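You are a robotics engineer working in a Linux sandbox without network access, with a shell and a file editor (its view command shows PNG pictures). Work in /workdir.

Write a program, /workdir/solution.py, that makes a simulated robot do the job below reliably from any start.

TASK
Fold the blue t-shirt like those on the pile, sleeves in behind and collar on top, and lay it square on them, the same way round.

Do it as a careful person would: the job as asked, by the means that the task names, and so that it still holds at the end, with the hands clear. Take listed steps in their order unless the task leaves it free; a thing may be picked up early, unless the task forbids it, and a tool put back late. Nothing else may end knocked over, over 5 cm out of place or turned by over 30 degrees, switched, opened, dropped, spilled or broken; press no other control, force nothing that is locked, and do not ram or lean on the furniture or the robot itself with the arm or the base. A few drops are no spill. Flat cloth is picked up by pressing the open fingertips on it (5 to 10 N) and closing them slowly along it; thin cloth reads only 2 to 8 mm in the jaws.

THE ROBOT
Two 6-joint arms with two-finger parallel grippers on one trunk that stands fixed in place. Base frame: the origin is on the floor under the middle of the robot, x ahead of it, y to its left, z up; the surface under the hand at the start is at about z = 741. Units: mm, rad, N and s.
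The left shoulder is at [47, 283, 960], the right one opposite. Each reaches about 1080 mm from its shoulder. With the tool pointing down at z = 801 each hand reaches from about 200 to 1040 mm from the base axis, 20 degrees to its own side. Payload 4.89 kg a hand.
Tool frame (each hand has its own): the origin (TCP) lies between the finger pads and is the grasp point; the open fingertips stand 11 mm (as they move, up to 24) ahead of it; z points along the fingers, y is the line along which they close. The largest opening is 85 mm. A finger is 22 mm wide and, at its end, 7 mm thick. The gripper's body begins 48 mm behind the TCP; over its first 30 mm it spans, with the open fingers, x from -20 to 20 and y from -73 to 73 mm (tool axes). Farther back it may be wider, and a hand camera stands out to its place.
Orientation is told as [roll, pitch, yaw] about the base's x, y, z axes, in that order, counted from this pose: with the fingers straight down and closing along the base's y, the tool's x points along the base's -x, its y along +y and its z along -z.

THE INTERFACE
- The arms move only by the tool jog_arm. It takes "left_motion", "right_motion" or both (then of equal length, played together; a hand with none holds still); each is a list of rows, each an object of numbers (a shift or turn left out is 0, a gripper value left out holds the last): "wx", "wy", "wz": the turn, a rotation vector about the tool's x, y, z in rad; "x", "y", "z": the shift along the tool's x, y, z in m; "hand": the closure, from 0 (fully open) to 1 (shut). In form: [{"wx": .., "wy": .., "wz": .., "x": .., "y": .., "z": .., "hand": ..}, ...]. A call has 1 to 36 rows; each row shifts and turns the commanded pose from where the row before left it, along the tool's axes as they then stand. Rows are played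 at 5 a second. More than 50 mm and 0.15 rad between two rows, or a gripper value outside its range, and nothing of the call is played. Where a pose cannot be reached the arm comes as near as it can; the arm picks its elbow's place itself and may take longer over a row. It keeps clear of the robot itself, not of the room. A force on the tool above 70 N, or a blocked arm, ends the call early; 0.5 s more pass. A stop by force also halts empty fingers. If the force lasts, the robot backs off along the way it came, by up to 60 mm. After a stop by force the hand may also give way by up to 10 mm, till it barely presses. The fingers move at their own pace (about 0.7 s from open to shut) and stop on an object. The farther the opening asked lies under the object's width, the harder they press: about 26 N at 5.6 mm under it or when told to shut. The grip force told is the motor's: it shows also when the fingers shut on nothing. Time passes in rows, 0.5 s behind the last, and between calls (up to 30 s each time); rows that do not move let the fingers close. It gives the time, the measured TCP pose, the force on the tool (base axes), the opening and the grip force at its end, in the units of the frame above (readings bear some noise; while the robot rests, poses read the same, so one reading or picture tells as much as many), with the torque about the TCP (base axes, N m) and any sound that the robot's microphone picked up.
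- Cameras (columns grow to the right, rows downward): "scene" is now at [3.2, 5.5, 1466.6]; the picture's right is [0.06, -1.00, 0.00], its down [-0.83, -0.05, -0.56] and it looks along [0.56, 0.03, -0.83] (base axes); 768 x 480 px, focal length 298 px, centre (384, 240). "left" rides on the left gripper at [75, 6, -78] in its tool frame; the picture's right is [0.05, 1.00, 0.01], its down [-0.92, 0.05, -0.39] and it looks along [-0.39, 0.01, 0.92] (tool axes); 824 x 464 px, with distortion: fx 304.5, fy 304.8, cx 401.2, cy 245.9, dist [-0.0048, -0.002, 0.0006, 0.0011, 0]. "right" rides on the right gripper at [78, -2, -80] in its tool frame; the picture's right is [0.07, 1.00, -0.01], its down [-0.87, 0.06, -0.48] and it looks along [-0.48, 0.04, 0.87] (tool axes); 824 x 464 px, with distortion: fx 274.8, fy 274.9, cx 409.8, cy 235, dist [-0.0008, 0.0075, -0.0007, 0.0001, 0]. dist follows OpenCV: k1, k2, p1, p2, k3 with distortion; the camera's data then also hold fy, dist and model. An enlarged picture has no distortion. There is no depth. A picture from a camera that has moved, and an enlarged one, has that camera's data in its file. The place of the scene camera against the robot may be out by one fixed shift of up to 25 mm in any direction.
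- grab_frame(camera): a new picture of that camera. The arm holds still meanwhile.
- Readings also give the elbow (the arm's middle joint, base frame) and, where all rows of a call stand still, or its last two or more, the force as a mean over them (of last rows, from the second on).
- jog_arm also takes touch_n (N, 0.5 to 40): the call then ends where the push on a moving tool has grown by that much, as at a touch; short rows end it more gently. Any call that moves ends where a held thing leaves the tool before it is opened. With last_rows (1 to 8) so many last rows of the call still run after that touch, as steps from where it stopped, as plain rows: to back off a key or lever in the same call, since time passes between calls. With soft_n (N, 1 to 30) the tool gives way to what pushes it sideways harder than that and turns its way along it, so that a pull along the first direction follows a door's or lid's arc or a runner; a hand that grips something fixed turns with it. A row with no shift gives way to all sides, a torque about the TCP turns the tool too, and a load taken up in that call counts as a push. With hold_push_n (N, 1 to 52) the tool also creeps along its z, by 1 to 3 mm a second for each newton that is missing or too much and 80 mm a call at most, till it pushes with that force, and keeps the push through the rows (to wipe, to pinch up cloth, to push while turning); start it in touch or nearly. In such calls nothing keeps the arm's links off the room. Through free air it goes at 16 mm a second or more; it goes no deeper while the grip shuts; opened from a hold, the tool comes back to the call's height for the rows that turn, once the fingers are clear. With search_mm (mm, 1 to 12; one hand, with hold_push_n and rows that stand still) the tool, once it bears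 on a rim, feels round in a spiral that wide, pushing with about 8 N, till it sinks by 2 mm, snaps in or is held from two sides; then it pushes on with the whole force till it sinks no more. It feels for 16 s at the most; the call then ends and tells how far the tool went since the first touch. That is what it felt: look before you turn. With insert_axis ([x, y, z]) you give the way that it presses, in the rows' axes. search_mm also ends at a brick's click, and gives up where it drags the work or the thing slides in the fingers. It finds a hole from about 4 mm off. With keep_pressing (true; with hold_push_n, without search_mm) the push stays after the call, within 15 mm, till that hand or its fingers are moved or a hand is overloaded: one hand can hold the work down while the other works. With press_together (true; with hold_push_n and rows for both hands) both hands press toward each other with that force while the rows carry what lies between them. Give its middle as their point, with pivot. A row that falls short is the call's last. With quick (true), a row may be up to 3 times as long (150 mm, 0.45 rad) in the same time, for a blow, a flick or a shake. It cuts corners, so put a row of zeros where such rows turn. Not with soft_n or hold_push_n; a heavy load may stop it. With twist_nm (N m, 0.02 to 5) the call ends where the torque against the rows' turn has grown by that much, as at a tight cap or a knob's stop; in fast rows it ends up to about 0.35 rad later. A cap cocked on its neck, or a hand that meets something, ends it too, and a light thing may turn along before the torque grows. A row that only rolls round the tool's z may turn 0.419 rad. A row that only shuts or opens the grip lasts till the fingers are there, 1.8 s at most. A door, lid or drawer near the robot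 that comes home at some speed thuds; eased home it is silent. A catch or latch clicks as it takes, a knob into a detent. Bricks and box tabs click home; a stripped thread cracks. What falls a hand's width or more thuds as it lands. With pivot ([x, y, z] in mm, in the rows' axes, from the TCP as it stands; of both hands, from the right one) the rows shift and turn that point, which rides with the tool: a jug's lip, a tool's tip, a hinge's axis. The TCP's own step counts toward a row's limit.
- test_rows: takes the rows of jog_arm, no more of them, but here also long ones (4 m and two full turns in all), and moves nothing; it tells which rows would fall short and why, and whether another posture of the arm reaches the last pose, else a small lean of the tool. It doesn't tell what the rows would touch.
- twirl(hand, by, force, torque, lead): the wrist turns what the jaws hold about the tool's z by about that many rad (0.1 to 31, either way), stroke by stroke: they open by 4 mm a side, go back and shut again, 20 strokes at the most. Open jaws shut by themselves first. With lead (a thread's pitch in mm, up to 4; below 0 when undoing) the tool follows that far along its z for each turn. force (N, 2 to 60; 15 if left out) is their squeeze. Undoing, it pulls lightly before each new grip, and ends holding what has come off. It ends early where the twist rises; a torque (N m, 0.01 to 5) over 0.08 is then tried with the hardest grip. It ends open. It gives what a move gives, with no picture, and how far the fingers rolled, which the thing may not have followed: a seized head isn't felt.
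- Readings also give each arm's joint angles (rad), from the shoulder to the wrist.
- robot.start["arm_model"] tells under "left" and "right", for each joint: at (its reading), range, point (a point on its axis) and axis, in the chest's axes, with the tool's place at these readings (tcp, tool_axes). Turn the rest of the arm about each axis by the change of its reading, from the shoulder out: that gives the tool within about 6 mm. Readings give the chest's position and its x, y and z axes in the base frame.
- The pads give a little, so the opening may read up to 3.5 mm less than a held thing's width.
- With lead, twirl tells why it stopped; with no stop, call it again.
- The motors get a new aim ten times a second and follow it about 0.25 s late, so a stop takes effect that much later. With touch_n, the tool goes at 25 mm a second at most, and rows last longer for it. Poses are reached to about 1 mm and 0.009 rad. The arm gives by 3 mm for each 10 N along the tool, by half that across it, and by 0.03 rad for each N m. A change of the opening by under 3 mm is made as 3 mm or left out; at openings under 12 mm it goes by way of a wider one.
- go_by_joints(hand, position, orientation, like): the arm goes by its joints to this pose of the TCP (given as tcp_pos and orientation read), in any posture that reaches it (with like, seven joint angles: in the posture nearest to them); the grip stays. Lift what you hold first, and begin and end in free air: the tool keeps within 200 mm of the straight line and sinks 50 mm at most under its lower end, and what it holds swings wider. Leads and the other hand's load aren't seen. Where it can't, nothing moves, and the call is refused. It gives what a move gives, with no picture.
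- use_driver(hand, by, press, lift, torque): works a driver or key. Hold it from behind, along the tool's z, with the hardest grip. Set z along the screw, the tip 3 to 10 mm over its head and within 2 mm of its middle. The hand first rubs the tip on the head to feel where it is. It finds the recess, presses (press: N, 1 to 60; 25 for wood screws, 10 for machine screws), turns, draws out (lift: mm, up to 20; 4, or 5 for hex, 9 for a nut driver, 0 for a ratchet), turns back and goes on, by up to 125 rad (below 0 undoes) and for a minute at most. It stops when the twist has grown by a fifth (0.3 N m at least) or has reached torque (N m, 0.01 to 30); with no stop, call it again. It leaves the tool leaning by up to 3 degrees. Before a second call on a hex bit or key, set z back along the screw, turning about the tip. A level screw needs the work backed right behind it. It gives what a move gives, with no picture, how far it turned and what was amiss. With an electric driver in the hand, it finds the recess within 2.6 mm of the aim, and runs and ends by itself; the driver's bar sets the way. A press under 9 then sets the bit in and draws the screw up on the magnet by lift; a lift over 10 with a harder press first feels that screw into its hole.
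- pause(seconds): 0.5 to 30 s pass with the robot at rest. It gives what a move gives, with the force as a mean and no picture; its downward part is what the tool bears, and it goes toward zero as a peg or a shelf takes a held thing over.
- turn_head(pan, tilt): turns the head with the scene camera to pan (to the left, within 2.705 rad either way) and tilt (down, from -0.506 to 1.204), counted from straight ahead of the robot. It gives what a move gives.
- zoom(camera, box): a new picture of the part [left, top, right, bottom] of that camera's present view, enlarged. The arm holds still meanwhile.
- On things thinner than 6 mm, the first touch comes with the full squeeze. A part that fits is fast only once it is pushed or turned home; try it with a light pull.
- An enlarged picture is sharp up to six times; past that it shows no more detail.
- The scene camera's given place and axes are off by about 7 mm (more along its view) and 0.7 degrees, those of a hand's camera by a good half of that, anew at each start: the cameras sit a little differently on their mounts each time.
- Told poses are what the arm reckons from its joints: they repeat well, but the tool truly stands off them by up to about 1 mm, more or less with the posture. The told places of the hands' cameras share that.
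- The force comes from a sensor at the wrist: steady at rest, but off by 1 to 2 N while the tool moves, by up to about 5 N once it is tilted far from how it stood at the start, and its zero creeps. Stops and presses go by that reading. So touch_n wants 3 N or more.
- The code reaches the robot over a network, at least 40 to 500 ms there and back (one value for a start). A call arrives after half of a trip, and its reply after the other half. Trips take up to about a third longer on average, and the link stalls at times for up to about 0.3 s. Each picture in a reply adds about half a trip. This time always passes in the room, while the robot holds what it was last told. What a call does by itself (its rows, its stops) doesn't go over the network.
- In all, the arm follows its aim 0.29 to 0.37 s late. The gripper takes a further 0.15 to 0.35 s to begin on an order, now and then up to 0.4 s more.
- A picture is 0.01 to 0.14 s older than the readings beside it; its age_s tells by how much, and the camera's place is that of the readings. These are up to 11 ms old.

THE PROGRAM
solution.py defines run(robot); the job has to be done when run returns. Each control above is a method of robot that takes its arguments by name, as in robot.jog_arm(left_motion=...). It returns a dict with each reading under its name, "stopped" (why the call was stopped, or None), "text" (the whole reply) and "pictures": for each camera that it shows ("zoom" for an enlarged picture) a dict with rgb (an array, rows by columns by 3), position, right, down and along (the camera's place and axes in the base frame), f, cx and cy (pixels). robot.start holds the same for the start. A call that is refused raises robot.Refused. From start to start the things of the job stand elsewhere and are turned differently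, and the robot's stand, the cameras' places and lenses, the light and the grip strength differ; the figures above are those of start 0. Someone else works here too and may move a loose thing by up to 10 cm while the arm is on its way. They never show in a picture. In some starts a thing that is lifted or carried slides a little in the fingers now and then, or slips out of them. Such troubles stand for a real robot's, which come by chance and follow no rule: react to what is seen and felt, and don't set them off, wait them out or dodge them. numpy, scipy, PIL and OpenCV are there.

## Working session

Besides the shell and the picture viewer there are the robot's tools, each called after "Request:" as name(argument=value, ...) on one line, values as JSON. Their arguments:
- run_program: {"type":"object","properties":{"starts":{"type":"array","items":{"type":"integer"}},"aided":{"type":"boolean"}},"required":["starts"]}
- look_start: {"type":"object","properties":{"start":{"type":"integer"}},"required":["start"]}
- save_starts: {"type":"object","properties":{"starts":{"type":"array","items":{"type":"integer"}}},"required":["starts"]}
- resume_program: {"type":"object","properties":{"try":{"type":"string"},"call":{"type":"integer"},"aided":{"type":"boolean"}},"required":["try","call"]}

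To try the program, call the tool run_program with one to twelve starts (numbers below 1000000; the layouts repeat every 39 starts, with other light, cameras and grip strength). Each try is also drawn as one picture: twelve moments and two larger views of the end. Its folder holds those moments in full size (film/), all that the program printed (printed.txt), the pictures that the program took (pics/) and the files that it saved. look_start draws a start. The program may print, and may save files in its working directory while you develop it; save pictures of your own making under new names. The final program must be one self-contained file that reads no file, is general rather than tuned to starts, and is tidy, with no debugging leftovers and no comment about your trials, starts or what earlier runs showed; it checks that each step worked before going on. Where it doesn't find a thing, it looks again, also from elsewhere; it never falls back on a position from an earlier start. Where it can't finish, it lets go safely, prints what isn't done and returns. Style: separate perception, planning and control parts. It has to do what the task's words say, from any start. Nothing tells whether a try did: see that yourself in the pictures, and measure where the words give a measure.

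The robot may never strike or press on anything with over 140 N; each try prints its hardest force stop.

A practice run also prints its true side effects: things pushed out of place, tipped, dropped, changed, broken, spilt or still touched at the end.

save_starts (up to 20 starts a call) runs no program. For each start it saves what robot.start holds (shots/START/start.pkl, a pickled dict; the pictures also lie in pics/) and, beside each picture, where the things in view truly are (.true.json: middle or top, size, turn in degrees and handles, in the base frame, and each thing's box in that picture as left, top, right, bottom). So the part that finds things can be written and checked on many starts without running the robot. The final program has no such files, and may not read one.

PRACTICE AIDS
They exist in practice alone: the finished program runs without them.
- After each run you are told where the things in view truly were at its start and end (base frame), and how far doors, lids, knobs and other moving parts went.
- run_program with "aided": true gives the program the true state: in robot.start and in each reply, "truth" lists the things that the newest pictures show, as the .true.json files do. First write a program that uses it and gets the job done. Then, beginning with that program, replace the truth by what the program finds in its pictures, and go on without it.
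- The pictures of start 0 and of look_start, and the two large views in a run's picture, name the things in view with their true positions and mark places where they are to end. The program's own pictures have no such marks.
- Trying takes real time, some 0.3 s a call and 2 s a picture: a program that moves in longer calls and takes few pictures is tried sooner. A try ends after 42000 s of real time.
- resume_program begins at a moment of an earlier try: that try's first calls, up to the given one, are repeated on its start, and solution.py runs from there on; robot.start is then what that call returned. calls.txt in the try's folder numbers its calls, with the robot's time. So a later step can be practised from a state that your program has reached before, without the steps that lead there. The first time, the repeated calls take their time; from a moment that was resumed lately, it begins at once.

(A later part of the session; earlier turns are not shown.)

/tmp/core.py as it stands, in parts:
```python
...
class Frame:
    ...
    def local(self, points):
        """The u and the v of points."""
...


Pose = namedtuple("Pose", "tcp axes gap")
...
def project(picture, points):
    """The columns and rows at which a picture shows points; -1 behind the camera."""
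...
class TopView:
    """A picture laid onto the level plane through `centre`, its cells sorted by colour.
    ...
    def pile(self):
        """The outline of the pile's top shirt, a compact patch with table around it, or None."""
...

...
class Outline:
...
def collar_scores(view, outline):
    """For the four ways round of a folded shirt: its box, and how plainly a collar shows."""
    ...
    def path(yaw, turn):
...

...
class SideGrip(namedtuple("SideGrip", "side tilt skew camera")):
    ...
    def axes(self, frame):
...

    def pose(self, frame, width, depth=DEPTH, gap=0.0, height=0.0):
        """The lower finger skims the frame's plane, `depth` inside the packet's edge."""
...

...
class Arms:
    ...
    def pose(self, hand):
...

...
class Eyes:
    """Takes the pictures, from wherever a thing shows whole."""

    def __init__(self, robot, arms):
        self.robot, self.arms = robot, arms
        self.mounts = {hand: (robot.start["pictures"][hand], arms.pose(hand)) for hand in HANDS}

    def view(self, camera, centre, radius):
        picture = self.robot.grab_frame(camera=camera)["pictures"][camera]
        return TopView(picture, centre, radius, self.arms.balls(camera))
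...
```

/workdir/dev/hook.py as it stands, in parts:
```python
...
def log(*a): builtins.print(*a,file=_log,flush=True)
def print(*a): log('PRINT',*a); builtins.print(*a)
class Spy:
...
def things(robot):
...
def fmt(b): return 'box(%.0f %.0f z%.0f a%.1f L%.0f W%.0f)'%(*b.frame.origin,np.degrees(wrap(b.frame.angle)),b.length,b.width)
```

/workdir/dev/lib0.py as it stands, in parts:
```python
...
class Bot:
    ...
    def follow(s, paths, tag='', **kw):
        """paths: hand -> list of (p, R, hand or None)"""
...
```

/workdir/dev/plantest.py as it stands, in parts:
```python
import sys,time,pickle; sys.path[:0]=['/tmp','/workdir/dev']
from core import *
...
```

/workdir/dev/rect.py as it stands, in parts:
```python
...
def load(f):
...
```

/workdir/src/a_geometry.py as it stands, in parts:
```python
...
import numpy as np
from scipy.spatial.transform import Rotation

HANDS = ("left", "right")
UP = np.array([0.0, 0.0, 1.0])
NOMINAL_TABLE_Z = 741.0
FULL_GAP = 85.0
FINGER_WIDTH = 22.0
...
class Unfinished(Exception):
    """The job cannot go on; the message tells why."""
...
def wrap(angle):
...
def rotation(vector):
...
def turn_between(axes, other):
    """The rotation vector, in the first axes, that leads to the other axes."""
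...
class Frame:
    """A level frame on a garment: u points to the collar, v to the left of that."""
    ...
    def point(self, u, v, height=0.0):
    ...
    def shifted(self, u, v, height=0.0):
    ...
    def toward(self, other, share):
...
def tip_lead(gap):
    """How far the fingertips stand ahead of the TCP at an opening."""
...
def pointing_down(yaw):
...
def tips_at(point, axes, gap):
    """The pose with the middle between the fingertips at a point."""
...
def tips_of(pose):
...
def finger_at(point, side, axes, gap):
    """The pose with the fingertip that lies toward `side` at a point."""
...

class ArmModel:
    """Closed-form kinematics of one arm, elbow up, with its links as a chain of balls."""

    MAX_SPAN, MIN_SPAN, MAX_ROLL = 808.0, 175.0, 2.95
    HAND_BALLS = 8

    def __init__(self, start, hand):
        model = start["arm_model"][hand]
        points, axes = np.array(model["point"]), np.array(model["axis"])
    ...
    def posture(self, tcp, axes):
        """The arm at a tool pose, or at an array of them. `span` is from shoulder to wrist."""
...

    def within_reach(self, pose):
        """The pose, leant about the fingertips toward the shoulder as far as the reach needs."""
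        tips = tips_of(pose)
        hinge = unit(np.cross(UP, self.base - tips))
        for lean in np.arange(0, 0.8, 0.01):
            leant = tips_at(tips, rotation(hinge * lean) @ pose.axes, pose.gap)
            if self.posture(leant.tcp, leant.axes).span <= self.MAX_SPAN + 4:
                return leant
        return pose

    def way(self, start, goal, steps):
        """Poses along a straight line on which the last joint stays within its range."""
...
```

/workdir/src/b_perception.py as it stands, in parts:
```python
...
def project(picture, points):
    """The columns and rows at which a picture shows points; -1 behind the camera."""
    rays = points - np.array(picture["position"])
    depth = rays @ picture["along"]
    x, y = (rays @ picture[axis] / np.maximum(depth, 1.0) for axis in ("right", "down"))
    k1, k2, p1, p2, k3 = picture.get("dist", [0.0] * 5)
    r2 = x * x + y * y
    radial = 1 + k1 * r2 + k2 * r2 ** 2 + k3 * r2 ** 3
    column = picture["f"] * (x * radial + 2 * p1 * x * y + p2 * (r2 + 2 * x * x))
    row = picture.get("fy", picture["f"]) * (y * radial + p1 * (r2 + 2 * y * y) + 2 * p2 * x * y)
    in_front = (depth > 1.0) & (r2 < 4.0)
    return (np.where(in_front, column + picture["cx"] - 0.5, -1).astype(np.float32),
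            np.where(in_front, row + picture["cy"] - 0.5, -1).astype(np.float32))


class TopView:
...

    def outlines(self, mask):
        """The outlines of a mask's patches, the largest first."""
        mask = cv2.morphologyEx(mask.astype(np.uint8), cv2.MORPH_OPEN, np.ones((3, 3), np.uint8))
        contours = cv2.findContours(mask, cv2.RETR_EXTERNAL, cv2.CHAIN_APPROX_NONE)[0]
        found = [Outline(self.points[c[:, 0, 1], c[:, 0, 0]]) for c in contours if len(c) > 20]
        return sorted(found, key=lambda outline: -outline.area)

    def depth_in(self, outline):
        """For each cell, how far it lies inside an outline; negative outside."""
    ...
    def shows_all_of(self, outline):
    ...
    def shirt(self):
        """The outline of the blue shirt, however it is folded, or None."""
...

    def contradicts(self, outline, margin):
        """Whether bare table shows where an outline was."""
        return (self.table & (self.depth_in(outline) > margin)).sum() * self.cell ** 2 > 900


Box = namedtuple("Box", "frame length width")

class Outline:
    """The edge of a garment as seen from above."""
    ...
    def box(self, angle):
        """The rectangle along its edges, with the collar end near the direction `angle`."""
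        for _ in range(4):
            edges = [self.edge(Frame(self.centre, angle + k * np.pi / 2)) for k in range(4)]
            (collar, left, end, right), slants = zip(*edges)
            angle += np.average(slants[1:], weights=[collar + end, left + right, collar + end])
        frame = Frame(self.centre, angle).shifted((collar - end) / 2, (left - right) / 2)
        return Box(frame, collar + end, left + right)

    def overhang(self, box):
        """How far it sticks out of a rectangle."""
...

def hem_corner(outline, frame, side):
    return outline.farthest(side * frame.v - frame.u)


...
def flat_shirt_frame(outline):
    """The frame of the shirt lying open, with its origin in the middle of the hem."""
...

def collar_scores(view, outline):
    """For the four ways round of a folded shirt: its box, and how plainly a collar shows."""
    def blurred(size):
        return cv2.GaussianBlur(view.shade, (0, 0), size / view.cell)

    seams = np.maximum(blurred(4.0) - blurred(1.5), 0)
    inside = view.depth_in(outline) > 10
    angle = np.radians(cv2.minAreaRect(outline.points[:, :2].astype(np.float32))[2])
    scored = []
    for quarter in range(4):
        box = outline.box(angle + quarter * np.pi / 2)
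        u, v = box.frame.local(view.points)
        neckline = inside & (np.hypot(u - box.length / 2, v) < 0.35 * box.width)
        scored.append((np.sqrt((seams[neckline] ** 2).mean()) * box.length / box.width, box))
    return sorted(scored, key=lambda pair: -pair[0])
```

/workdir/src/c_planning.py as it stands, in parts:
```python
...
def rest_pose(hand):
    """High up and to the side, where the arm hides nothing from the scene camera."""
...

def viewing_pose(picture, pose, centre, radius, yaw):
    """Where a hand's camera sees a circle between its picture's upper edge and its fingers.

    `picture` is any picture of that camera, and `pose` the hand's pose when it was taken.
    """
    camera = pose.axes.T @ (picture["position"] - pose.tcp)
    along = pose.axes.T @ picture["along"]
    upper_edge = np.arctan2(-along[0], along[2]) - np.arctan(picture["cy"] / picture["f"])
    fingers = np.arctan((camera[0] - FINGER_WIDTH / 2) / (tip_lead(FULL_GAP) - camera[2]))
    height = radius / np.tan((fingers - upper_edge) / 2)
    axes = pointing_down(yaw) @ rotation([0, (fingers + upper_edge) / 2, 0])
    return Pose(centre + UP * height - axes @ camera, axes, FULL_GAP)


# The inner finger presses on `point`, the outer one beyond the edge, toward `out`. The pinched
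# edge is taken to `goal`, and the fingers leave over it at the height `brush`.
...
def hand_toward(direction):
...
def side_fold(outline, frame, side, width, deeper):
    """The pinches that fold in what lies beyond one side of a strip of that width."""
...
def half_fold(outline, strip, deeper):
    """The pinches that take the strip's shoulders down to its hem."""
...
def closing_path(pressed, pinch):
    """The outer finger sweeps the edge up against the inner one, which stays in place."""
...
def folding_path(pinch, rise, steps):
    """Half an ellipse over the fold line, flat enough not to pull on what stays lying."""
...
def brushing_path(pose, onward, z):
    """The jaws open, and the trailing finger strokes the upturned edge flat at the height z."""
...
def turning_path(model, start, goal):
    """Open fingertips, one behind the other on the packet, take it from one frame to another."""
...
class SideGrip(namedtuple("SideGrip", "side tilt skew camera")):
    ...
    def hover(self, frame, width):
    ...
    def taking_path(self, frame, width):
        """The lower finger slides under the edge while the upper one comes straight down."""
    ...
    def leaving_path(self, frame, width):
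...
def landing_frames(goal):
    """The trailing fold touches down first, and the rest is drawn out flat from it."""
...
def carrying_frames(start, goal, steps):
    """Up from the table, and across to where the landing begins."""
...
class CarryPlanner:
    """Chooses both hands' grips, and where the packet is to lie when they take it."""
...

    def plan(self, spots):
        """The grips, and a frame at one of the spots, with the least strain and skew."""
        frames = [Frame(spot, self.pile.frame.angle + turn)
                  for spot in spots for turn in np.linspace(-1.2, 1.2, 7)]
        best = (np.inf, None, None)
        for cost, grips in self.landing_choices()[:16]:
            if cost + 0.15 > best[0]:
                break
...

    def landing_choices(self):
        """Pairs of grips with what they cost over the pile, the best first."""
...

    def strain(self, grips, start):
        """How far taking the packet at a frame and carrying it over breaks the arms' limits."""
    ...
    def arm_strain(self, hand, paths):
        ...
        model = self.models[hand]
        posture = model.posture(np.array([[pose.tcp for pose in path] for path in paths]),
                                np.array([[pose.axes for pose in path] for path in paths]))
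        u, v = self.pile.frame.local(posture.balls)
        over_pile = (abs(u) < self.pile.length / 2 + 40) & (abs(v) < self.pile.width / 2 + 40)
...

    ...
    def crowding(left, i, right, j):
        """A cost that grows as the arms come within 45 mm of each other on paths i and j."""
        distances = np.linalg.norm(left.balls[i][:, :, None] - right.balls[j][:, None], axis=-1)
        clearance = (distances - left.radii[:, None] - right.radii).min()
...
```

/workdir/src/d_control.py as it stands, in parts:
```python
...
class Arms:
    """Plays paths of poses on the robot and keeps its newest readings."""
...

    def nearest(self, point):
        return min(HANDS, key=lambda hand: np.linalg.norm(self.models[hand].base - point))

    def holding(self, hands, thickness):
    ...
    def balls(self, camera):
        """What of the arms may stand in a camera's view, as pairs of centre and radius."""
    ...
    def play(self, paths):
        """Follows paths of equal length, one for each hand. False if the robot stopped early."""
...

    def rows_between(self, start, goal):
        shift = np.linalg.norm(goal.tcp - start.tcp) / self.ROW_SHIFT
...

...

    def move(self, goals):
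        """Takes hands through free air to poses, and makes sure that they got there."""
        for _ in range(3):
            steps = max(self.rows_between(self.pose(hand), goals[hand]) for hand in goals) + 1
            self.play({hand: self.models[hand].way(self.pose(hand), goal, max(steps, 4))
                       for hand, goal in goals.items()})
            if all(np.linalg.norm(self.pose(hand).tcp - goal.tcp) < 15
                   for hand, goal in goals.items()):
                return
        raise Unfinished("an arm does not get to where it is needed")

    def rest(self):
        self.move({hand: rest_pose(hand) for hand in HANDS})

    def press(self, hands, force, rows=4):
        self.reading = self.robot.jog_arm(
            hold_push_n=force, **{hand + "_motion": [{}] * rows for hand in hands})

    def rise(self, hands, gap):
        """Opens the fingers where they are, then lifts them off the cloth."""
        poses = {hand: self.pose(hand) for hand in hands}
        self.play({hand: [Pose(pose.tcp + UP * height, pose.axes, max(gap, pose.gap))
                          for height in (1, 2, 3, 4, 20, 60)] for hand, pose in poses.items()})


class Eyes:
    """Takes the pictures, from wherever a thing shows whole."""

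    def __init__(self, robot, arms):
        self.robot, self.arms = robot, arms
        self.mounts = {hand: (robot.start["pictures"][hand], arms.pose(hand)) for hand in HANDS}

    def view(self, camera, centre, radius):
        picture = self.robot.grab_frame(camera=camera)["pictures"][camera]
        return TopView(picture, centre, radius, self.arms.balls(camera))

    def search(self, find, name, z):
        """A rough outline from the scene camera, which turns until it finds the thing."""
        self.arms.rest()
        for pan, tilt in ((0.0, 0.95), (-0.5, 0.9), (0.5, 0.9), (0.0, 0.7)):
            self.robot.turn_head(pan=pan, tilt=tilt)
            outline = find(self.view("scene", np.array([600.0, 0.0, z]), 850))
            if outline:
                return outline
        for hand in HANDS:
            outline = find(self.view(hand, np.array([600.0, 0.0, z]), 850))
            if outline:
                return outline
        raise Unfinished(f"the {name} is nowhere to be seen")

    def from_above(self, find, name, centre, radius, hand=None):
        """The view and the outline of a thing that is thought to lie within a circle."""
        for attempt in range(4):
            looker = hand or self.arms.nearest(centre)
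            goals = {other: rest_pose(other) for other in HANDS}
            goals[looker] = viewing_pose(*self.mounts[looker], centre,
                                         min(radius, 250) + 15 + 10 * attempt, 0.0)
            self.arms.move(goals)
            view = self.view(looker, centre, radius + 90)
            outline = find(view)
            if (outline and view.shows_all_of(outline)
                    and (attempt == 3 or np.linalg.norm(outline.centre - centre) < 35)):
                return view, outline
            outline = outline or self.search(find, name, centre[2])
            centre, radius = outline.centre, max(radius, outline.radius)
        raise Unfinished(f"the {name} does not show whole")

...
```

```bash
cd /workdir; cat > dev/ft.py <<'E'
import sys,pickle,glob; sys.path[:0]=['/tmp','/workdir/dev']
from core import *
from rect import load
ims=[]
for s in (0,1,2,3,4,6,10,12,14,15,16,17):
    st=pickle.load(open(f'/workdir/shots/{s}/start.pkl','rb')); c=st['pictures']['right']; R=np.diag([-1.,1,-1])
    im=load(sorted(glob.glob(f'/workdir/runs/013_start{s}/pics/*right.png'))[1])['rgb']
    for y in (-42.6,42.6):
        x,r=project(c,np.array(st['right_tcp_pos'])+R@[11,y,11]); 
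        p=cv2.resize(cv2.getRectSubPix(im,(66,66),(float(x),float(r))),None,fx=3,fy=3,interpolation=cv2.INTER_NEAREST)
        cv2.circle(p,(99,99),2,(255,0,0),-1); cv2.putText(p,str(s),(3,14),0,.5,(255,0,0)); ims.append(p)
cv2.imwrite('/tmp/m.png',np.vstack([np.hstack(ims[i:i+8]) for i in range(0,24,8)])[:,:,::-1])
E
python3 dev/ft.py
```

```text
(no output)
```

View /tmp/m.png

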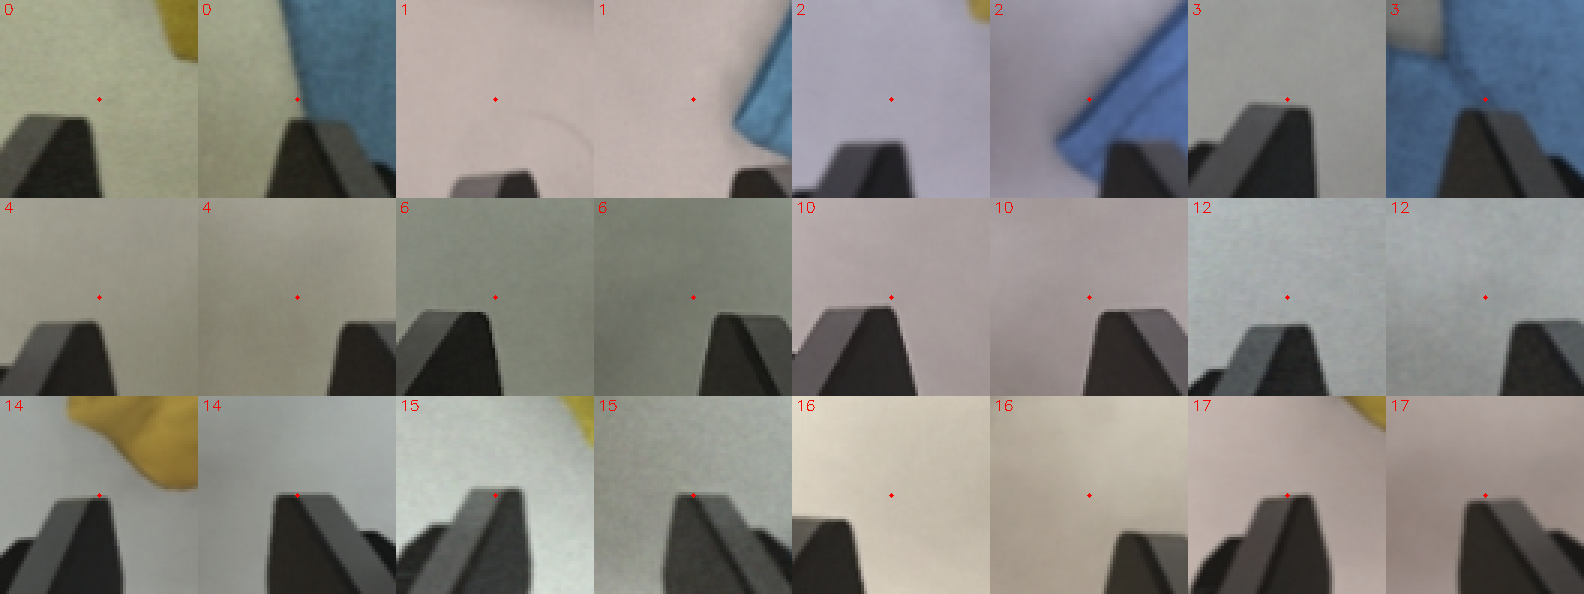

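```bash
cd /workdir; cat > dev/ft.py <<'E'
import sys,pickle,glob,json; sys.path[:0]=['/tmp','/workdir/dev']
from core import *
from rect import load
from scipy.optimize import least_squares
def camera_error(picture, pose, X=10.5,Z=10.5):
    brightness = cv2.GaussianBlur(np.asarray(picture["rgb"], np.float32).max(-1), (0, 0), 1.0)
    corners=pose.tcp+np.array([[X,s*(pose.gap/2+.3),Z] for s in (1,-1)])@pose.axes.T
    found=[]
    for s,(c,r) in zip((1,-1),np.transpose(project(picture,corners))):
        patch=cv2.getRectSubPix(brightness,(91,91),(float(c),float(r)))
        rows,cols=np.nonzero(patch<(np.percentile(patch,2)*.6+np.percentile(patch,75)*.4))
        k=np.argmin(rows+s*cols); found.append([c+cols[k]-45,r+rows[k]-45])
    fit=least_squares(lambda e:(np.transpose(project(picture,corners-e))-found).ravel(),np.zeros(3),diff_step=None,jac=lambda e:np.array([(np.transpose(project(picture,corners-e-d))-np.transpose(project(picture,corners-e))).ravel()/.1 for d in np.eye(3)*.1]).T)
    return fit.x,np.abs(fit.fun).max()
for s in (0,1,2,3,4,6,10,12,14,15,16,17):
    st=pickle.load(open(f'/workdir/shots/{s}/start.pkl','rb')); c0=st['pictures']['right']; R=np.diag([-1.,1,-1])
    c=load(sorted(glob.glob(f'/workdir/runs/013_start{s}/pics/*right.png'))[1])
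    e,res=camera_error({**c0,'rgb':c['rgb']},Pose(np.array(st['right_tcp_pos']),R,85.2))
    A=lambda c:np.array([c['right'],c['down'],c['along']])
    T=[]
    for k in ('scene','right','left'): T+=json.load(open(f'/workdir/shots/{s}/pics/000_{k}.true.json'))['things']
    p=max([t for t in T if t['name'].startswith('folded')],key=lambda t:t['top_z'])
    o=[]
    for k in (0,1):
        c2={**c,'position':c['position']+k*A(c).T@A(c0)@e}
        v=TopView(c2,np.array(p['centre']),220); b=collar_scores(v,v.pile())[0][1]
        o+=['L%.0f W%.0f'%b[1:],np.round(b.frame.local(np.array(p['centre'])),1)]
    print(s,np.round(A(c0)@e,1),round(res,1),*o)
E
python3 dev/ft.py
```

```text
0 [ 1.3 -2.   1.5] 0.5 L214 W181 [ 2.7 -0. ] L213 W180 [ 3.9 -1.9]
1 [-4.3 -7.1  1.4] 0.3 L214 W180 [-0.7 -7.8] L212 W179 [ 3.3 -1.2]
2 [-2.1 -4.8  1.5] 0.4 L215 W183 [ 5.  -4.4] L213 W181 [5.9 0.4]
3 [ 0.3 -2.2 -7.1] 0.5 L205 W174 [ 4.2 -1.5] L209 W178 [ 7.6 -1.6]
4 [-2.5 -1.4  7.6] 0.1 L217 W185 [ 3.4 -4. ] L211 W179 [ 5.3 -2.4]
6 [-0.9 -0.4  5.5] 0.2 L213 W181 [ 2.5 -6.3] L209 W178 [ 3.2 -5. ]
10 [-0.8 -0.9  1.9] 1.1 L212 W179 [ 5.5 -5.1] L211 W178 [ 5.9 -4.4]
12 [-3.5 -3.2  1. ] 0.5 L212 W180 [ 6.1 -4.6] L211 W179 [ 4.2 -0.3]
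14 [ 0.4 -1.6 -5.9] 0.6 L207 W176 [ 2.7 -1.7] L211 W180 [3.7 0.2]
15 [-0.6 -1.3 -8.1] 0.9 L204 W174 [ 4.8 -5.1] L209 W179 [ 6. -2.]
16 [ 0.7 -0.7 12.7] 0.8 L220 W187 [ 4.3 -5.9] L211 W179 [ 2.9 -3.9]
17 [-0.7 -1.8 -8.2] 0.9 L204 W174 [ 4.3 -4.9] L209 W178 [ 5.1 -1.2]
```

```bash
cd /workdir; python3 - <<'E'
import re
def sub(f,a,b):
    s=open(f).read(); assert s.count(a)==1,(f,a,s.count(a)); open(f,'w').write(s.replace(a,b))
def between(f,a,b,new):
    s=open(f).read(); i=s.index(a); j=s.index(b,i) if b else len(s); open(f,'w').write(s[:i]+new+s[j:])
open('dev/ed.py','w').write('''
def sub(f,a,b):
    f='/workdir/src/'+f; s=open(f).read(); assert s.count(a)==1,(f,a,s.count(a)); open(f,'w').write(s.replace(a,b))
def between(f,a,b,new):
    f='/workdir/src/'+f; s=open(f).read(); i=s.index(a); j=s.index(b,i) if b else len(s); open(f,'w').write(s[:i]+new+s[j:])
A,B,C,D,J='a_geometry.py','b_perception.py','c_planning.py','d_control.py','e_job.py'
''')
A,B,C,D='src/a_geometry.py','src/b_perception.py','src/c_planning.py','src/d_control.py'
sub(A,"from scipy.spatial.transform","from scipy.optimize import least_squares\nfrom scipy.spatial import cKDTree\nfrom scipy.spatial.transform")
sub(A,"class ArmModel:",'''def clearance(balls, other_balls, radii):
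    """The least distance between two arms, over all moments of their ways."""
    distances = np.linalg.norm(balls[..., :, None, :] - other_balls[..., None, :, :], axis=-1)
    return (distances - radii[:, None] - radii).min()


class ArmModel:''')
sub(A,"    def within_reach(self",'''    def postures(self, paths):
        return self.posture(np.array([[pose.tcp for pose in path] for path in paths]),
                            np.array([[pose.axes for pose in path] for path in paths]))

    def within_reach(self''')
between(B,"    return (np.where(in_front","    def outlines(self",'''    return (np.where(in_front, column + picture["cx"] - 0.5, -1),
            np.where(in_front, row + picture["cy"] - 0.5, -1))


def camera_offset(picture, pose):
    """How far a hand's camera sits off its told place, in tool axes, by its open fingertips."""
    brightness = cv2.GaussianBlur(np.asarray(picture["rgb"], np.float32).max(-1), (0, 0), 1.0)
    corners = np.array([[FINGER_WIDTH / 2 - 0.5, side * pose.gap / 2, tip_lead(pose.gap) - 0.5]
                        for side in (1, -1)])

    def pixels(offset):
        return np.transpose(project(picture, pose.tcp + (corners - offset) @ pose.axes.T))

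    found, half = [], 45
    for side, expected in zip((1, -1), pixels(0.0)):
        patch = cv2.getRectSubPix(brightness, (2 * half + 1,) * 2, tuple(map(float, expected)))
        rows, columns = np.nonzero(patch <= np.percentile(patch, [2, 75]) @ [0.6, 0.4])
        corner = np.argmin(rows + side * columns)
        found.append(expected + [columns[corner] - half, rows[corner] - half])
    fit = least_squares(lambda offset: (pixels(offset) - found).ravel(), np.zeros(3))
    return fit.x if abs(fit.fun).max() < 2.5 and np.linalg.norm(fit.x) < 22 else None


def lay_flat(picture, balls, points):
    """A picture's colours at points, and the points' distances from the camera.

    Colours are logarithms, counted from that of the table, the palest thing in view, so that a
    cast drops out. The distance is infinite outside the picture and behind the `balls`.
    """
    columns, rows = np.float32(project(picture, points))
    image = cv2.GaussianBlur(np.asarray(picture["rgb"], np.float32), (0, 0), 0.8)
    rgb = cv2.remap(image, columns, rows, cv2.INTER_LINEAR) + 4
    seen = ((columns >= 0) & (columns <= image.shape[1] - 1)
            & (rows >= 0) & (rows <= image.shape[0] - 1))
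    rays = points - picture["position"]
    distance = np.linalg.norm(rays, axis=-1)
    for centre, radius in balls:
        ball = centre - picture["position"]
        seen &= rays @ ball < distance * np.sqrt(max(ball @ ball - radius ** 2, 0.0))
    paleness = rgb.min(-1) * seen
    pale = paleness >= (np.percentile(paleness[seen], 90) if seen.any() else 0)
    return np.log(rgb / np.median(rgb[pale], 0)), np.where(seen, distance, np.inf)


class TopView:
    """Pictures laid onto the level plane through `centre`, with its cells sorted by colour.

    `shots` pairs each picture with the balls that stand for the arms. Each cell takes its colour
    from the nearest camera that sees it.
    """

    def __init__(self, shots, centre, radius, cells=480):
        steps = np.linspace(-radius, radius, cells)
        self.cell = steps[1] - steps[0]
        self.points = centre + np.stack(np.meshgrid(steps, steps, [0.0]), -1)[:, :, 0]
        colours, distances = zip(*(lay_flat(*shot, self.points) for shot in shots))
        nearest = np.argmin(distances, 0)[..., None]
        red, green, blue = np.moveaxis(np.choose(nearest, colours), -1, 0)
        self.seen = np.isfinite(distances).any(0)
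        self.shade = green
        self.blue = self.seen & (blue - red > 0.27) & (blue > -1.3)
        self.yellow = self.seen & (green - blue > 0.33) & (red - green < 0.33) & (red > -1.3)
        self.table = self.seen & (abs(blue - red) < 0.15) & (green > -0.5)

''')
between(B,"    def contradicts(self","Box = namedtuple",'''    def contradicts(self, outline, margin, flat):
        """Whether table shows inside an outline, or blue outside that of the flat shirt."""
        depth = self.depth_in(outline)
        wrong = self.table & (depth > margin)
        if flat:
            wrong |= self.blue & (depth < -margin - 8)
        return wrong.sum() * self.cell ** 2 > 900


''')
sub(B,'''        for _ in range(4):
            edges''','''        tightest = np.radians(cv2.minAreaRect(self.points[:, :2].astype(np.float32))[2])
        angle += wrap(4 * (tightest - angle)) / 4
        for _ in range(3):
            edges''')
sub(B,'''    angle = np.radians(cv2.minAreaRect(outline.points[:, :2].astype(np.float32))[2])
''','''    angle = outline.box(0.0).frame.angle
''')
sub(B,"def collar_scores",'''def follow(frame, before, after):
    """Where a frame on the shirt has gone, by the parts of its outline that kept their shape."""
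    old, new = (outline.points[:, :2] @ [1, 1j] for outline in (before, after))
    tree = cKDTree(after.points[:, :2])
    fits = []
    for shift in (0j, (after.centre - before.centre)[:2] @ [1, 1j]):
        turn = 1 + 0j
        for _ in range(40):
            moved = old * turn + shift
            distances, nearest = tree.query(np.column_stack([moved.real, moved.imag]))
            kept = distances < max(2.5 * np.percentile(distances, 40), 6.0)
            a, b = old[kept], new[nearest[kept]]
            turn = np.exp(1j * np.angle(np.vdot(a - a.mean(), b - b.mean())))
            shift = b.mean() - turn * a.mean()
        fits.append((np.minimum(distances, 8.0).mean(), turn, shift))
    _, turn, shift = min(fits, key=lambda fit: fit[0])
    origin = (frame.origin[:2] @ [1, 1j]) * turn + shift
    return Frame([origin.real, origin.imag, frame.origin[2]], frame.angle + np.angle(turn))


def height_by_parallax(outlines, cameras):
    """The z of an outline that two cameras, side by side, have seen on one assumed plane."""
    baseline = (cameras[1] - cameras[0])[:2]
    parallax = (outlines[0].centre - outlines[1].centre)[:2] @ baseline / (baseline @ baseline)
    assumed = outlines[0].centre[2]
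    return assumed + (cameras[0][2] - assumed) * parallax / (1 + parallax)


def collar_scores''')
between(C,"def viewing_pose","# The inner finger",'''def viewing_pose(picture, pose, centre, radius):
    """Where a hand's camera sees a circle between its picture's upper edge and its fingers.

    `picture` is any picture of that camera, and `pose` the hand's pose when it was taken.
    """
    camera = pose.axes.T @ (picture["position"] - pose.tcp)
    along = pose.axes.T @ picture["along"]
    upper_edge = np.arctan2(-along[0], along[2]) - np.arctan(picture["cy"] / picture["f"])
    fingers = np.arctan((camera[0] - FINGER_WIDTH / 2) / (tip_lead(FULL_GAP) - camera[2]))
    height = radius / np.tan((fingers - upper_edge) / 2)
    axes = pointing_down(0.0) @ rotation([0, (fingers + upper_edge) / 2, 0])
    return Pose(centre + UP * height - axes @ camera, axes, FULL_GAP)


def surveying_poses(frame, height):
    """Both hands over the shirt's middle, cameras outward, each to see its own half."""
    return {hand_toward(side * frame.v): Pose(
        frame.point(0, side * 175, height), pointing_down(frame.angle - side * np.pi / 2), FULL_GAP)
        for side in (1, -1)}


''')
between(C,"        posture = model.posture(np.array([[","        u, v = self.pile","        posture = model.postures(paths)\n")
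between(C,"        distances = np.linalg.norm(left.balls",None,"        return (max(45 - clearance(left.balls[i], right.balls[j], left.radii), 0) / 30) ** 2\n\n\n")
between(C,"    def plan(self, spots)","    def landing_choices",'''    def plan(self, packet, spots):
        """The grips, and the packet's frame or one at a spot, with the least strain and skew."""
        goal = self.pile.frame
        frames = [Frame(spot, goal.angle + turn)
                  for spot in spots for turn in np.linspace(-1.2, 1.2, 7)]
        if abs(wrap(packet.angle - goal.angle)) < 1.4:
            frames.append(packet)
        best = (np.inf, None, None)
        for cost, grips in self.landing_choices()[:16]:
            if cost > best[0]:
                break
            for frame in frames:
                total = (cost + self.strain(grips, frame) + 0.25 * (frame is not packet)
                         + 0.05 * abs(wrap(frame.angle - goal.angle))
                         + 5e-4 * abs(np.linalg.norm(frame.origin - goal.origin) - 370))
                if total < best[0]:
                    best = (total, grips, frame)
        return best[1:]

''')
between(D,"    def move(self, goals)","    def rest(self)",'''    def move(self, goals):
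        """Takes hands through free air to poses, and makes sure that they got there."""
        for _ in range(3):
            steps = max(self.rows_between(self.pose(hand), goals[hand]) for hand in goals) + 1
            self.play(self.in_turn({hand: self.models[hand].way(self.pose(hand), goal, steps)
                                    for hand, goal in goals.items()}))
            if all(np.linalg.norm(tips_of(self.pose(hand)) - tips_of(goal)) < 15
                   for hand, goal in goals.items()):
                return
        raise Unfinished("an arm does not get to where it is needed")

    def in_turn(self, ways):
        """Both hands' ways, with one hand waiting as long as it takes to keep the arms apart."""
        if len(ways) < 2:
            return ways
        steps = len(ways["left"])

        def staggered(first, second, wait):
            return {first: ways[first] + ways[first][-1:] * wait,
                    second: [self.pose(second)] * wait + ways[second]}

        def room(paths):
            left, right = (self.models[hand].postures([paths[hand]]) for hand in HANDS)
            return min(clearance(left.balls, right.balls, left.radii), 50) // 5

        return max((staggered(*order, wait) for wait in (0, steps // 2, steps)
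                    for order in (HANDS, HANDS[::-1])), key=room)

''')
between(D,"class Eyes:",None,'''class Eyes:
    """Takes the pictures, from wherever a thing shows whole."""

    def __init__(self, robot, arms):
        self.robot, self.arms = robot, arms
        self.mounts = {hand: (robot.start["pictures"][hand], arms.pose(hand)) for hand in HANDS}
        self.offsets = dict.fromkeys(HANDS)

    def shot(self, camera):
        """A picture, with a hand camera's place corrected, and the arms' balls at that moment."""
        picture = dict(self.robot.grab_frame(camera=camera)["pictures"][camera])
        if camera in HANDS:
            pose = self.arms.pose(camera)
            if self.offsets[camera] is None and pose.gap > FULL_GAP - 1:
                self.offsets[camera] = camera_offset(picture, pose)
            if self.offsets[camera] is not None:
                picture["position"] = picture["position"] + pose.axes @ self.offsets[camera]
        return picture, self.arms.balls(camera)

    def view(self, cameras, centre, radius):
        return TopView([self.shot(camera) for camera in cameras], centre, radius)

    def search(self, find, z):
        """A rough outline from the scene camera, which turns until it finds the thing."""
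        self.arms.rest()
        for pan, tilt in ((0.0, 0.95), (-0.5, 0.9), (0.5, 0.9), (0.0, 0.7)):
            self.robot.turn_head(pan=pan, tilt=tilt)
            outline = find(self.view(["scene"], np.array([600.0, 0.0, z]), 850))
            if outline:
                return outline
        outline = find(self.view(HANDS, np.array([600.0, 0.0, z]), 850))
        if not outline:
            raise Unfinished(f"the {find.__name__} is nowhere to be seen")
        return outline

    def from_above(self, find, centre, radius, stand):
        """The view and the outline of a thing that is thought to lie within a circle.

        `stand(centre, extra)` gives the poses of the hands that look, with extra room in view.
        """
        for attempt in range(4):
            poses = stand(centre, 15 * attempt)
            self.arms.move({hand: poses.get(hand, rest_pose(hand)) for hand in HANDS})
            view = self.view(poses, centre, radius + 100 + 20 * attempt)
            outline = find(view)
            if outline and view.shows_all_of(outline) and (
                    attempt == 3 or np.linalg.norm(outline.centre - centre) < 0.2 * radius):
                return view, outline
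            centre = (outline or self.search(find, centre[2])).centre
        raise Unfinished(f"the {find.__name__} does not show whole")

    def survey(self, centre, radius, angle):
        """The outline of the shirt at its full length, by both hands' cameras."""
        return self.from_above(TopView.shirt, centre, radius, lambda at, extra: surveying_poses(
            Frame(at, angle), 310 + 2 * extra))[1]

    def inspect(self, find, hand, centre, radius):
        """The view and the outline of a folded shirt, by one hand's camera."""
        return self.from_above(find, centre, radius, lambda at, extra: {
            hand: viewing_pose(*self.mounts[hand], at, radius + 25 + extra)})

    def height_of(self, find, hand, outline):
        """The z of an outline that a hand has just inspected, by a second look from aside."""
        pose = self.arms.pose(hand)
        camera = self.shot(hand)[0]["position"]
        for step in np.array([-120.0, 120.0]) * np.sign(pose.tcp[1]):
            self.arms.move({hand: pose._replace(tcp=pose.tcp + [0, step, 0])})
            shot = self.shot(hand)
            view = TopView([shot], outline.centre, outline.radius + 100)
            other = find(view)
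            if other and view.shows_all_of(other) and abs(other.area / outline.area - 1) < 0.1:
                return height_by_parallax([outline, other], [camera, shot[0]["position"]])
        raise Unfinished(f"the height of the {find.__name__} cannot be seen")

    def has_moved(self, outline, flat=False):
        """Whether any camera, from where it is now, sees that a thing has left its outline."""
        return any(self.view([camera], outline.centre, outline.radius + 80)
                   .contradicts(outline, margin, flat)
                   for camera, margin in (("left", 15), ("right", 15), ("scene", 50)))


''')
E
cat > src/e_job.py <<'E'
# ----------------------------------------------------------------------------------------- job

class Job:
    """The steps of the job. Each looks, acts, and looks again until it has worked."""

    ATTEMPTS = 5
    TOLERANCE = 25.0
    FLAT_THICKNESS, FOLDED_THICKNESS = 2.3, 20.0

    def __init__(self, robot):
        self.arms = Arms(robot)
        self.eyes = Eyes(robot, self.arms)
        self.table_z = NOMINAL_TABLE_Z
        self.outline = self.frame = None  # of the shirt as last seen; the origin is on its hem
        self.packet = self.pile = self.pile_outline = self.pile_hand = None

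    def steps(self):
        return [("finding the shirt and the pile", self.find_things),
                ("folding in the first side", lambda: self.fold_side(1)),
                ("folding in the second side", lambda: self.fold_side(-1)),
                ("folding the shirt in half", self.fold_in_half),
                ("laying it on the pile", self.stack),
                ("making sure that it lies square", self.check_result)]

    def find_things(self):
        rough_pile = self.eyes.search(TopView.pile, self.table_z + self.FOLDED_THICKNESS)
        rough = self.eyes.search(TopView.shirt, self.table_z)
        angle = flat_shirt_frame(rough).angle
        rough = self.eyes.survey(rough.centre, rough.radius, angle)
        self.feel_table(rough.centre)
        self.pile_hand = self.arms.nearest(rough_pile.centre)
        _, outline = self.eyes.inspect(TopView.pile, self.pile_hand, rough_pile.centre,
                                       rough_pile.radius)
        z = self.eyes.height_of(TopView.pile, self.pile_hand, outline)
        self.pile_outline = Outline(outline.points + UP * (z - outline.centre[2]))
        self.look_at_pile()
        self.outline = self.eyes.survey(self.on_table(rough.centre, 3), rough.radius, angle)
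        self.frame = flat_shirt_frame(self.outline).shifted(0, 0, -3)

    def on_table(self, point, height=0.0):
        return np.array([point[0], point[1], self.table_z + height])

    def feel_table(self, point):
        """Finds the table's height by a light press on the flat shirt."""
        hand = self.arms.nearest(point)
        self.arms.move({other: tips_at(self.on_table(point, 28), pointing_down(0.0), 20)
                        if other == hand else rest_pose(other) for other in HANDS})
        unloaded = self.arms.push(hand)
        for _ in range(self.ATTEMPTS):
            self.arms.press([hand], 6, rows=8)
            if self.arms.push(hand) - unloaded > 4:
                self.table_z = tips_of(self.arms.pose(hand))[2] - self.FLAT_THICKNESS
                self.arms.rise([hand], 0)
                return
        raise Unfinished("the table cannot be felt")

    def look_at_pile(self):
        for attempt in range(self.ATTEMPTS):
            view, self.pile_outline = self.eyes.inspect(
                TopView.pile, self.pile_hand, self.pile_outline.centre,
                self.pile_outline.radius + 8 * attempt)
            (best, box), (second, _), *_ = collar_scores(view, self.pile_outline)
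            if best > 1.3 * second:
                self.pile = box._replace(frame=box.frame.shifted(0, 0, self.FOLDED_THICKNESS / 2))
                return
        raise Unfinished("no collar shows on the pile")

    def look_at_shirt(self):
        middle = self.frame.point(self.frame.local(self.outline.centre)[0], 0, 4)
        outline = self.eyes.survey(middle, self.outline.radius, self.frame.angle)
        self.frame, self.outline = follow(self.frame, self.outline, outline), outline

    def look_at_packet(self, expected):
        """Finds the folded shirt near a frame on the surface that it lies on."""
        half = self.FOLDED_THICKNESS / 2 + 2
        _, self.outline = self.eyes.inspect(TopView.shirt, self.pile_hand,
                                            expected.point(0, 0, half), self.pile_outline.radius)
        box = self.outline.box(expected.angle)
        self.packet = box._replace(frame=box.frame.shifted(0, 0, -half))

    def fold_side(self, side):
        for attempt in range(self.ATTEMPTS):
            pinches = side_fold(self.outline, self.frame, side, self.pile.width, 3 * attempt)
            if not pinches:
                return
            self.fold(pinches, rise=0.8, steps=10)
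            self.look_at_shirt()
        raise Unfinished("the side does not stay folded in")

    def fold_in_half(self):
        for attempt in range(self.ATTEMPTS):
            strip = self.outline.box(self.frame.angle)
            strip = strip._replace(frame=Frame(self.on_table(strip.frame.origin), strip.frame.angle))
            if self.fold(half_fold(self.outline, strip, 3 * attempt), rise=0.55, steps=16):
                self.look_at_packet(Frame(strip.frame.point(-strip.length / 4 - 10, 0),
                                          strip.frame.angle + np.pi))
                if self.packet.length < 0.7 * strip.length:
                    return
            self.look_at_shirt()
        raise Unfinished("the shoulders do not stay in the fingers")

    def fold(self, pinches, rise, steps):
        """Pinches up an edge and lays it over. If it slips, lays it back and returns False."""
        arms = self.arms

        def over(pinch, height):
            return finger_at(pinch.point + UP * height, -pinch.out, pinch.axes, pinch.gap)

        arms.move({hand: over(pinch, 65) for hand, pinch in pinches.items()})
        if self.eyes.has_moved(self.outline, flat=True):
            return False
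        arms.play({hand: [over(pinch, height) for height in (45, 28, 16, 8)]
                   for hand, pinch in pinches.items()})
        arms.press(pinches, 7)
        arms.play({hand: closing_path(arms.pose(hand), pinch) for hand, pinch in pinches.items()})
        if not arms.holding(pinches, 1.2):
            arms.rise(pinches, 30)
            return False
        paths = {hand: folding_path(pinch, rise, steps) for hand, pinch in pinches.items()}
        folded = arms.play_or_return(paths)
        onward = -1 if folded else 1
        arms.play({hand: brushing_path(arms.pose(hand), onward * pinch.out,
                                       self.table_z + (pinch.brush if folded else 7))
                   for hand, pinch in pinches.items()})
        return folded

    def stack(self):
        spots = [self.frame.point(u, v) for u in (150, 220, 290) for v in (-140, -70, 0, 70, 140)]
        for _ in range(self.ATTEMPTS + 2):
            planner = CarryPlanner(self.arms.models, self.pile, self.packet.width, self.table_z)
            grips, spot = planner.plan(self.packet.frame, spots)
            if spot is not self.packet.frame:
                expected = self.turn_packet(spot)
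            elif self.carry_packet(grips):
                return
            else:
                expected = spot
            self.look_at_pile()
            self.look_at_packet(expected)
        raise Unfinished("the folded shirt does not stay in the fingers")

    def turn_packet(self, goal):
        """Slides and turns the packet under two fingertips; returns where it should now lie."""
        arms, start = self.arms, self.packet.frame
        hand = arms.nearest(start.toward(goal, 0.5).origin)
        path = turning_path(arms.models[hand], start, goal)

        def raised(pose, height):
            return pose._replace(tcp=pose.tcp + UP * height)

        arms.move({other: raised(path[0], 75) if other == hand else rest_pose(other)
                   for other in HANDS})
        if self.eyes.has_moved(self.outline):
            return start
        arms.play({hand: [raised(path[0], height) for height in (50, 30, 14)]})
        arms.press([hand], 4)
        pressed = arms.pose(hand).tcp[2] - path[0].tcp[2]
        arms.play({hand: [raised(pose, pressed) for pose in path[1:]]})
        turned = turn_between(path[0].axes, arms.pose(hand).axes)[2]
        arms.rise([hand], 0)
        return Frame(self.on_table(arms.pose(hand).tcp), start.angle - turned)

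    def carry_packet(self, grips):
        """Takes the packet to the pile. If that fails, lays it back and returns False."""
        arms, start, width = self.arms, self.packet.frame, self.packet.width

        def along(frames):
            return {hand: [grip.pose(frame, width) for frame in frames]
                    for hand, grip in grips.items()}

        def let_go(frame):
            arms.play({hand: grip.leaving_path(frame, width) for hand, grip in grips.items()})

        arms.move({hand: grip.hover(start, width) for hand, grip in grips.items()})
        if self.eyes.has_moved(self.outline):
            return False
        arms.play({hand: grip.taking_path(start, width) for hand, grip in grips.items()})
        lift, across = carrying_frames(start, self.pile.frame, 14)
        if arms.holding(HANDS, 3.5) and arms.play_or_return(along([start] + lift + across)):
            if arms.holding(HANDS, 1.2) and not self.eyes.has_moved(self.pile_outline):
                landing = landing_frames(self.pile.frame)
                arms.play_to_end(along(landing))
                let_go(landing[-1])
                return True
            arms.play_to_end(along(across[::-1] + landing_frames(start)))
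        let_go(start)
        return False

    def check_result(self):
        self.look_at_packet(self.pile.frame)
        self.arms.rest()
        error = edge_error(self.packet, self.pile)
        if error > self.TOLERANCE:
            raise Unfinished(f"an edge of the shirt lies {error:.0f} mm off the pile's")

    def let_go(self):
        """Opens the hands and takes them clear, as far as the robot still moves."""
        try:
            self.arms.rise(HANDS, 40)
            self.arms.rest()
        except (Unfinished, self.arms.robot.Refused) as trouble:
            print(f"The hands may not be clear: {trouble}.")


def run(robot):
    job = Job(robot)
    steps = job.steps()
    for index, (_, step) in enumerate(steps):
        try:
            step()
        except (Unfinished, robot.Refused) as trouble:
            job.let_go()
            print(f"Stopped: {trouble}. Not done: {', '.join(name for name, _ in steps[index:])}.")
            return
    print("The blue t-shirt lies folded on the pile.")
E
python3 - <<'E'
import sys; sys.path.insert(0,'/workdir/dev')
from ed import *
sub(D,"    def nearest(self",'''    def push(self, hand):
        return self.reading[hand + "_contact_force"][2]

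    def nearest(self''')
sub(D,"    def rows_between(self",'''    def progress(self, paths):
        """The index of the poses in the paths that the hands stand nearest to."""
        return int(np.argmin(sum(
            np.linalg.norm([pose.tcp - self.pose(hand).tcp for pose in path], axis=1)
            for hand, path in paths.items())))

    def play_to_end(self, paths):
        """Follows paths, going on from where the robot stops when a hand loses its hold."""
        for _ in range(len(paths) + 1):
            if self.play(paths):
                return
            reached = self.progress(paths)
            paths = {hand: path[reached:] for hand, path in paths.items()}

    def play_or_return(self, paths):
        """Follows paths; if stopped well before their end, goes back and returns False."""
        if self.play(paths):
            return True
        reached = self.progress(paths)
        onward = reached + 1 >= 0.8 * max(map(len, paths.values()))
        self.play_to_end({hand: path[reached::1 if onward else -1] for hand, path in paths.items()})
        return onward

    def rows_between(self''')
sub(B,"def hem_corner",'''def edge_error(box, other):
    """How far a rectangle's edges lie off those of another, at the worst corner."""
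    errors = []
    for end, side in product((1, -1), repeat=2):
        u, v = other.frame.local(box.frame.point(end * box.length / 2, side * box.width / 2))
        errors += [abs(u - end * other.length / 2), abs(v - side * other.width / 2)]
    return max(errors)


def hem_corner''')
E
cat > dev/hook2.py <<'E'
def show(robot,F,tag=''):
    for t in things(robot):
        if t['name'].startswith('blue'):
            f=lambda P:np.round((np.array(P)-F.origin)@np.array([F.u,F.v,UP]).T).astype(int).tolist()
            log('TRUTH',tag,'own',f(t['own_corners']),'neck',f(t['neck']),'corners',f(t['corners']),'mid',f(t['centre']),'top',round(t['top_z']-F.origin[2]))
def after(cls,name,fn):
    old=getattr(cls,name)
    def new(self,*a,**k):
        r=old(self,*a,**k); fn(self,r,*a); return r
    setattr(cls,name,new)
def _found(j,r):
    sh=[t for t in things(j.arms.robot) if t['name'].startswith('blue')]
    log('FOUND table %.1f'%j.table_z,sh and sh[0]['centre'][2]-2,'pile',fmt(j.pile),'cams',[None if o is None else np.round(o).tolist() for o in j.eyes.offsets.values()]); show(j.arms.robot,j.frame,'flat')
after(Job,'find_things',_found)
after(Job,'look_at_shirt',lambda j,r:show(j.arms.robot,j.frame,'shirt'))
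_k=[0]
def _packet(j,r,e):
    log('PACKET',fmt(j.packet),'off',np.round(e.local(j.packet.frame.origin)).tolist(),'turn %.1f'%np.degrees(wrap(j.packet.frame.angle-e.angle)),'overhang %.0f'%j.outline.overhang(j.packet)); show(j.arms.robot,j.packet.frame,'packet')
    F=e if e is j.pile.frame else j.packet.frame; g=np.arange(150,-150,-.75)
    P=F.point(0,0,12)+g[:,None,None]*F.u+g[None,:,None]*F.v
    im=cv2.remap(np.asarray(_shot[0]['rgb'],np.uint8),*np.float32(project(_shot[0],P)),cv2.INTER_CUBIC)[:,:,::-1].copy()
    a,b=j.pile.width/1.5,j.pile.length/1.5; cv2.rectangle(im,(int(200-a),int(200-b)),(int(200+a),int(200+b)),(0,0,255),1)
    cv2.imwrite('top_final.png' if e is j.pile.frame else 'top_%d.png'%_k[0],im); _k[0]+=1
after(Job,'look_at_packet',_packet)
_shot=[None]
after(Eyes,'shot',lambda e,r,c:_shot.__setitem__(0,r[0]))
after(Eyes,'has_moved',lambda e,r,o:r and log('MOVED',e.robot.n))
after(CarryPlanner,'plan',lambda p,r,k,s:log('PLAN',[np.round(g,2).tolist() for g in r[0].values()],np.round(r[1].origin[:2]),round(np.degrees(wrap(r[1].angle))),r[1] is k))
after(Job,'check_result',lambda j,r:log('EDGE %.0f'%edge_error(j.packet,j.pile)))
_job=[None]
after(Job,'steps',lambda j,r:_job.__setitem__(0,j))
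KEYS= {0: [504.9, 244.3], 1: [524.6, 198.7], 2: [689.8, 329.5], 3: [521.4, 206.2], 4: [654.9, 392.1], 5: [550.6, 415.7], 6: [507.4, 238.4], 7: [672.1, 252.5], 8: [511.7, 227.4], 9: [691.0, 372.9], 10: [626.1, 197.2], 11: [531.5, 338.9], 12: [560.9, 218.0], 13: [594.2, 180.4], 14: [590.6, 270.3], 15: [549.5, 110.0], 16: [576.9, 255.5], 17: [678.6, 335.3], 18: [635.8, 430.7], 19: [520.6, 208.5]}
def which(robot): return min(KEYS,key=lambda i:np.linalg.norm(np.array(KEYS[i])-robot.start['left_tcp_pos'][:2]))
def zoom_at(robot,P,half,name):
    c=robot.grab_frame(camera='scene')['pictures']['scene']; u,v=project(c,P); r=c['f']*half/((P-c['position'])@c['along'])
    z=robot.zoom(camera='scene',box=[int(max(0,u-r*1.3)),int(max(0,v-r)),int(min(768,u+r*1.3)),int(min(480,v+r))])
    cv2.imwrite(name+'.png',np.asarray(z['pictures']['zoom']['rgb'],np.uint8)[:,:,::-1])
def variant(robot): pass
_run=run
def run(robot):
    robot=Spy(robot); variant(robot); _run(robot); j=_job[0]
    if j.pile: zoom_at(robot,j.pile.frame.origin,170,'side_final'); show(robot,j.pile.frame,'final')
E
cat > dev/mk.sh <<'E'
cd /workdir; cat src/[a-e]_*.py > /tmp/core.py; cat src/[a-e]_*.py dev/hook.py dev/hook2.py "$@" > solution.py; python3 -c "import ast;ast.parse(open('solution.py').read())"; python3 -m pyflakes /tmp/core.py 2>/dev/null
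E
bash dev/mk.sh; wc -l /tmp/core.py
```

```text
1117 /tmp/core.py
```

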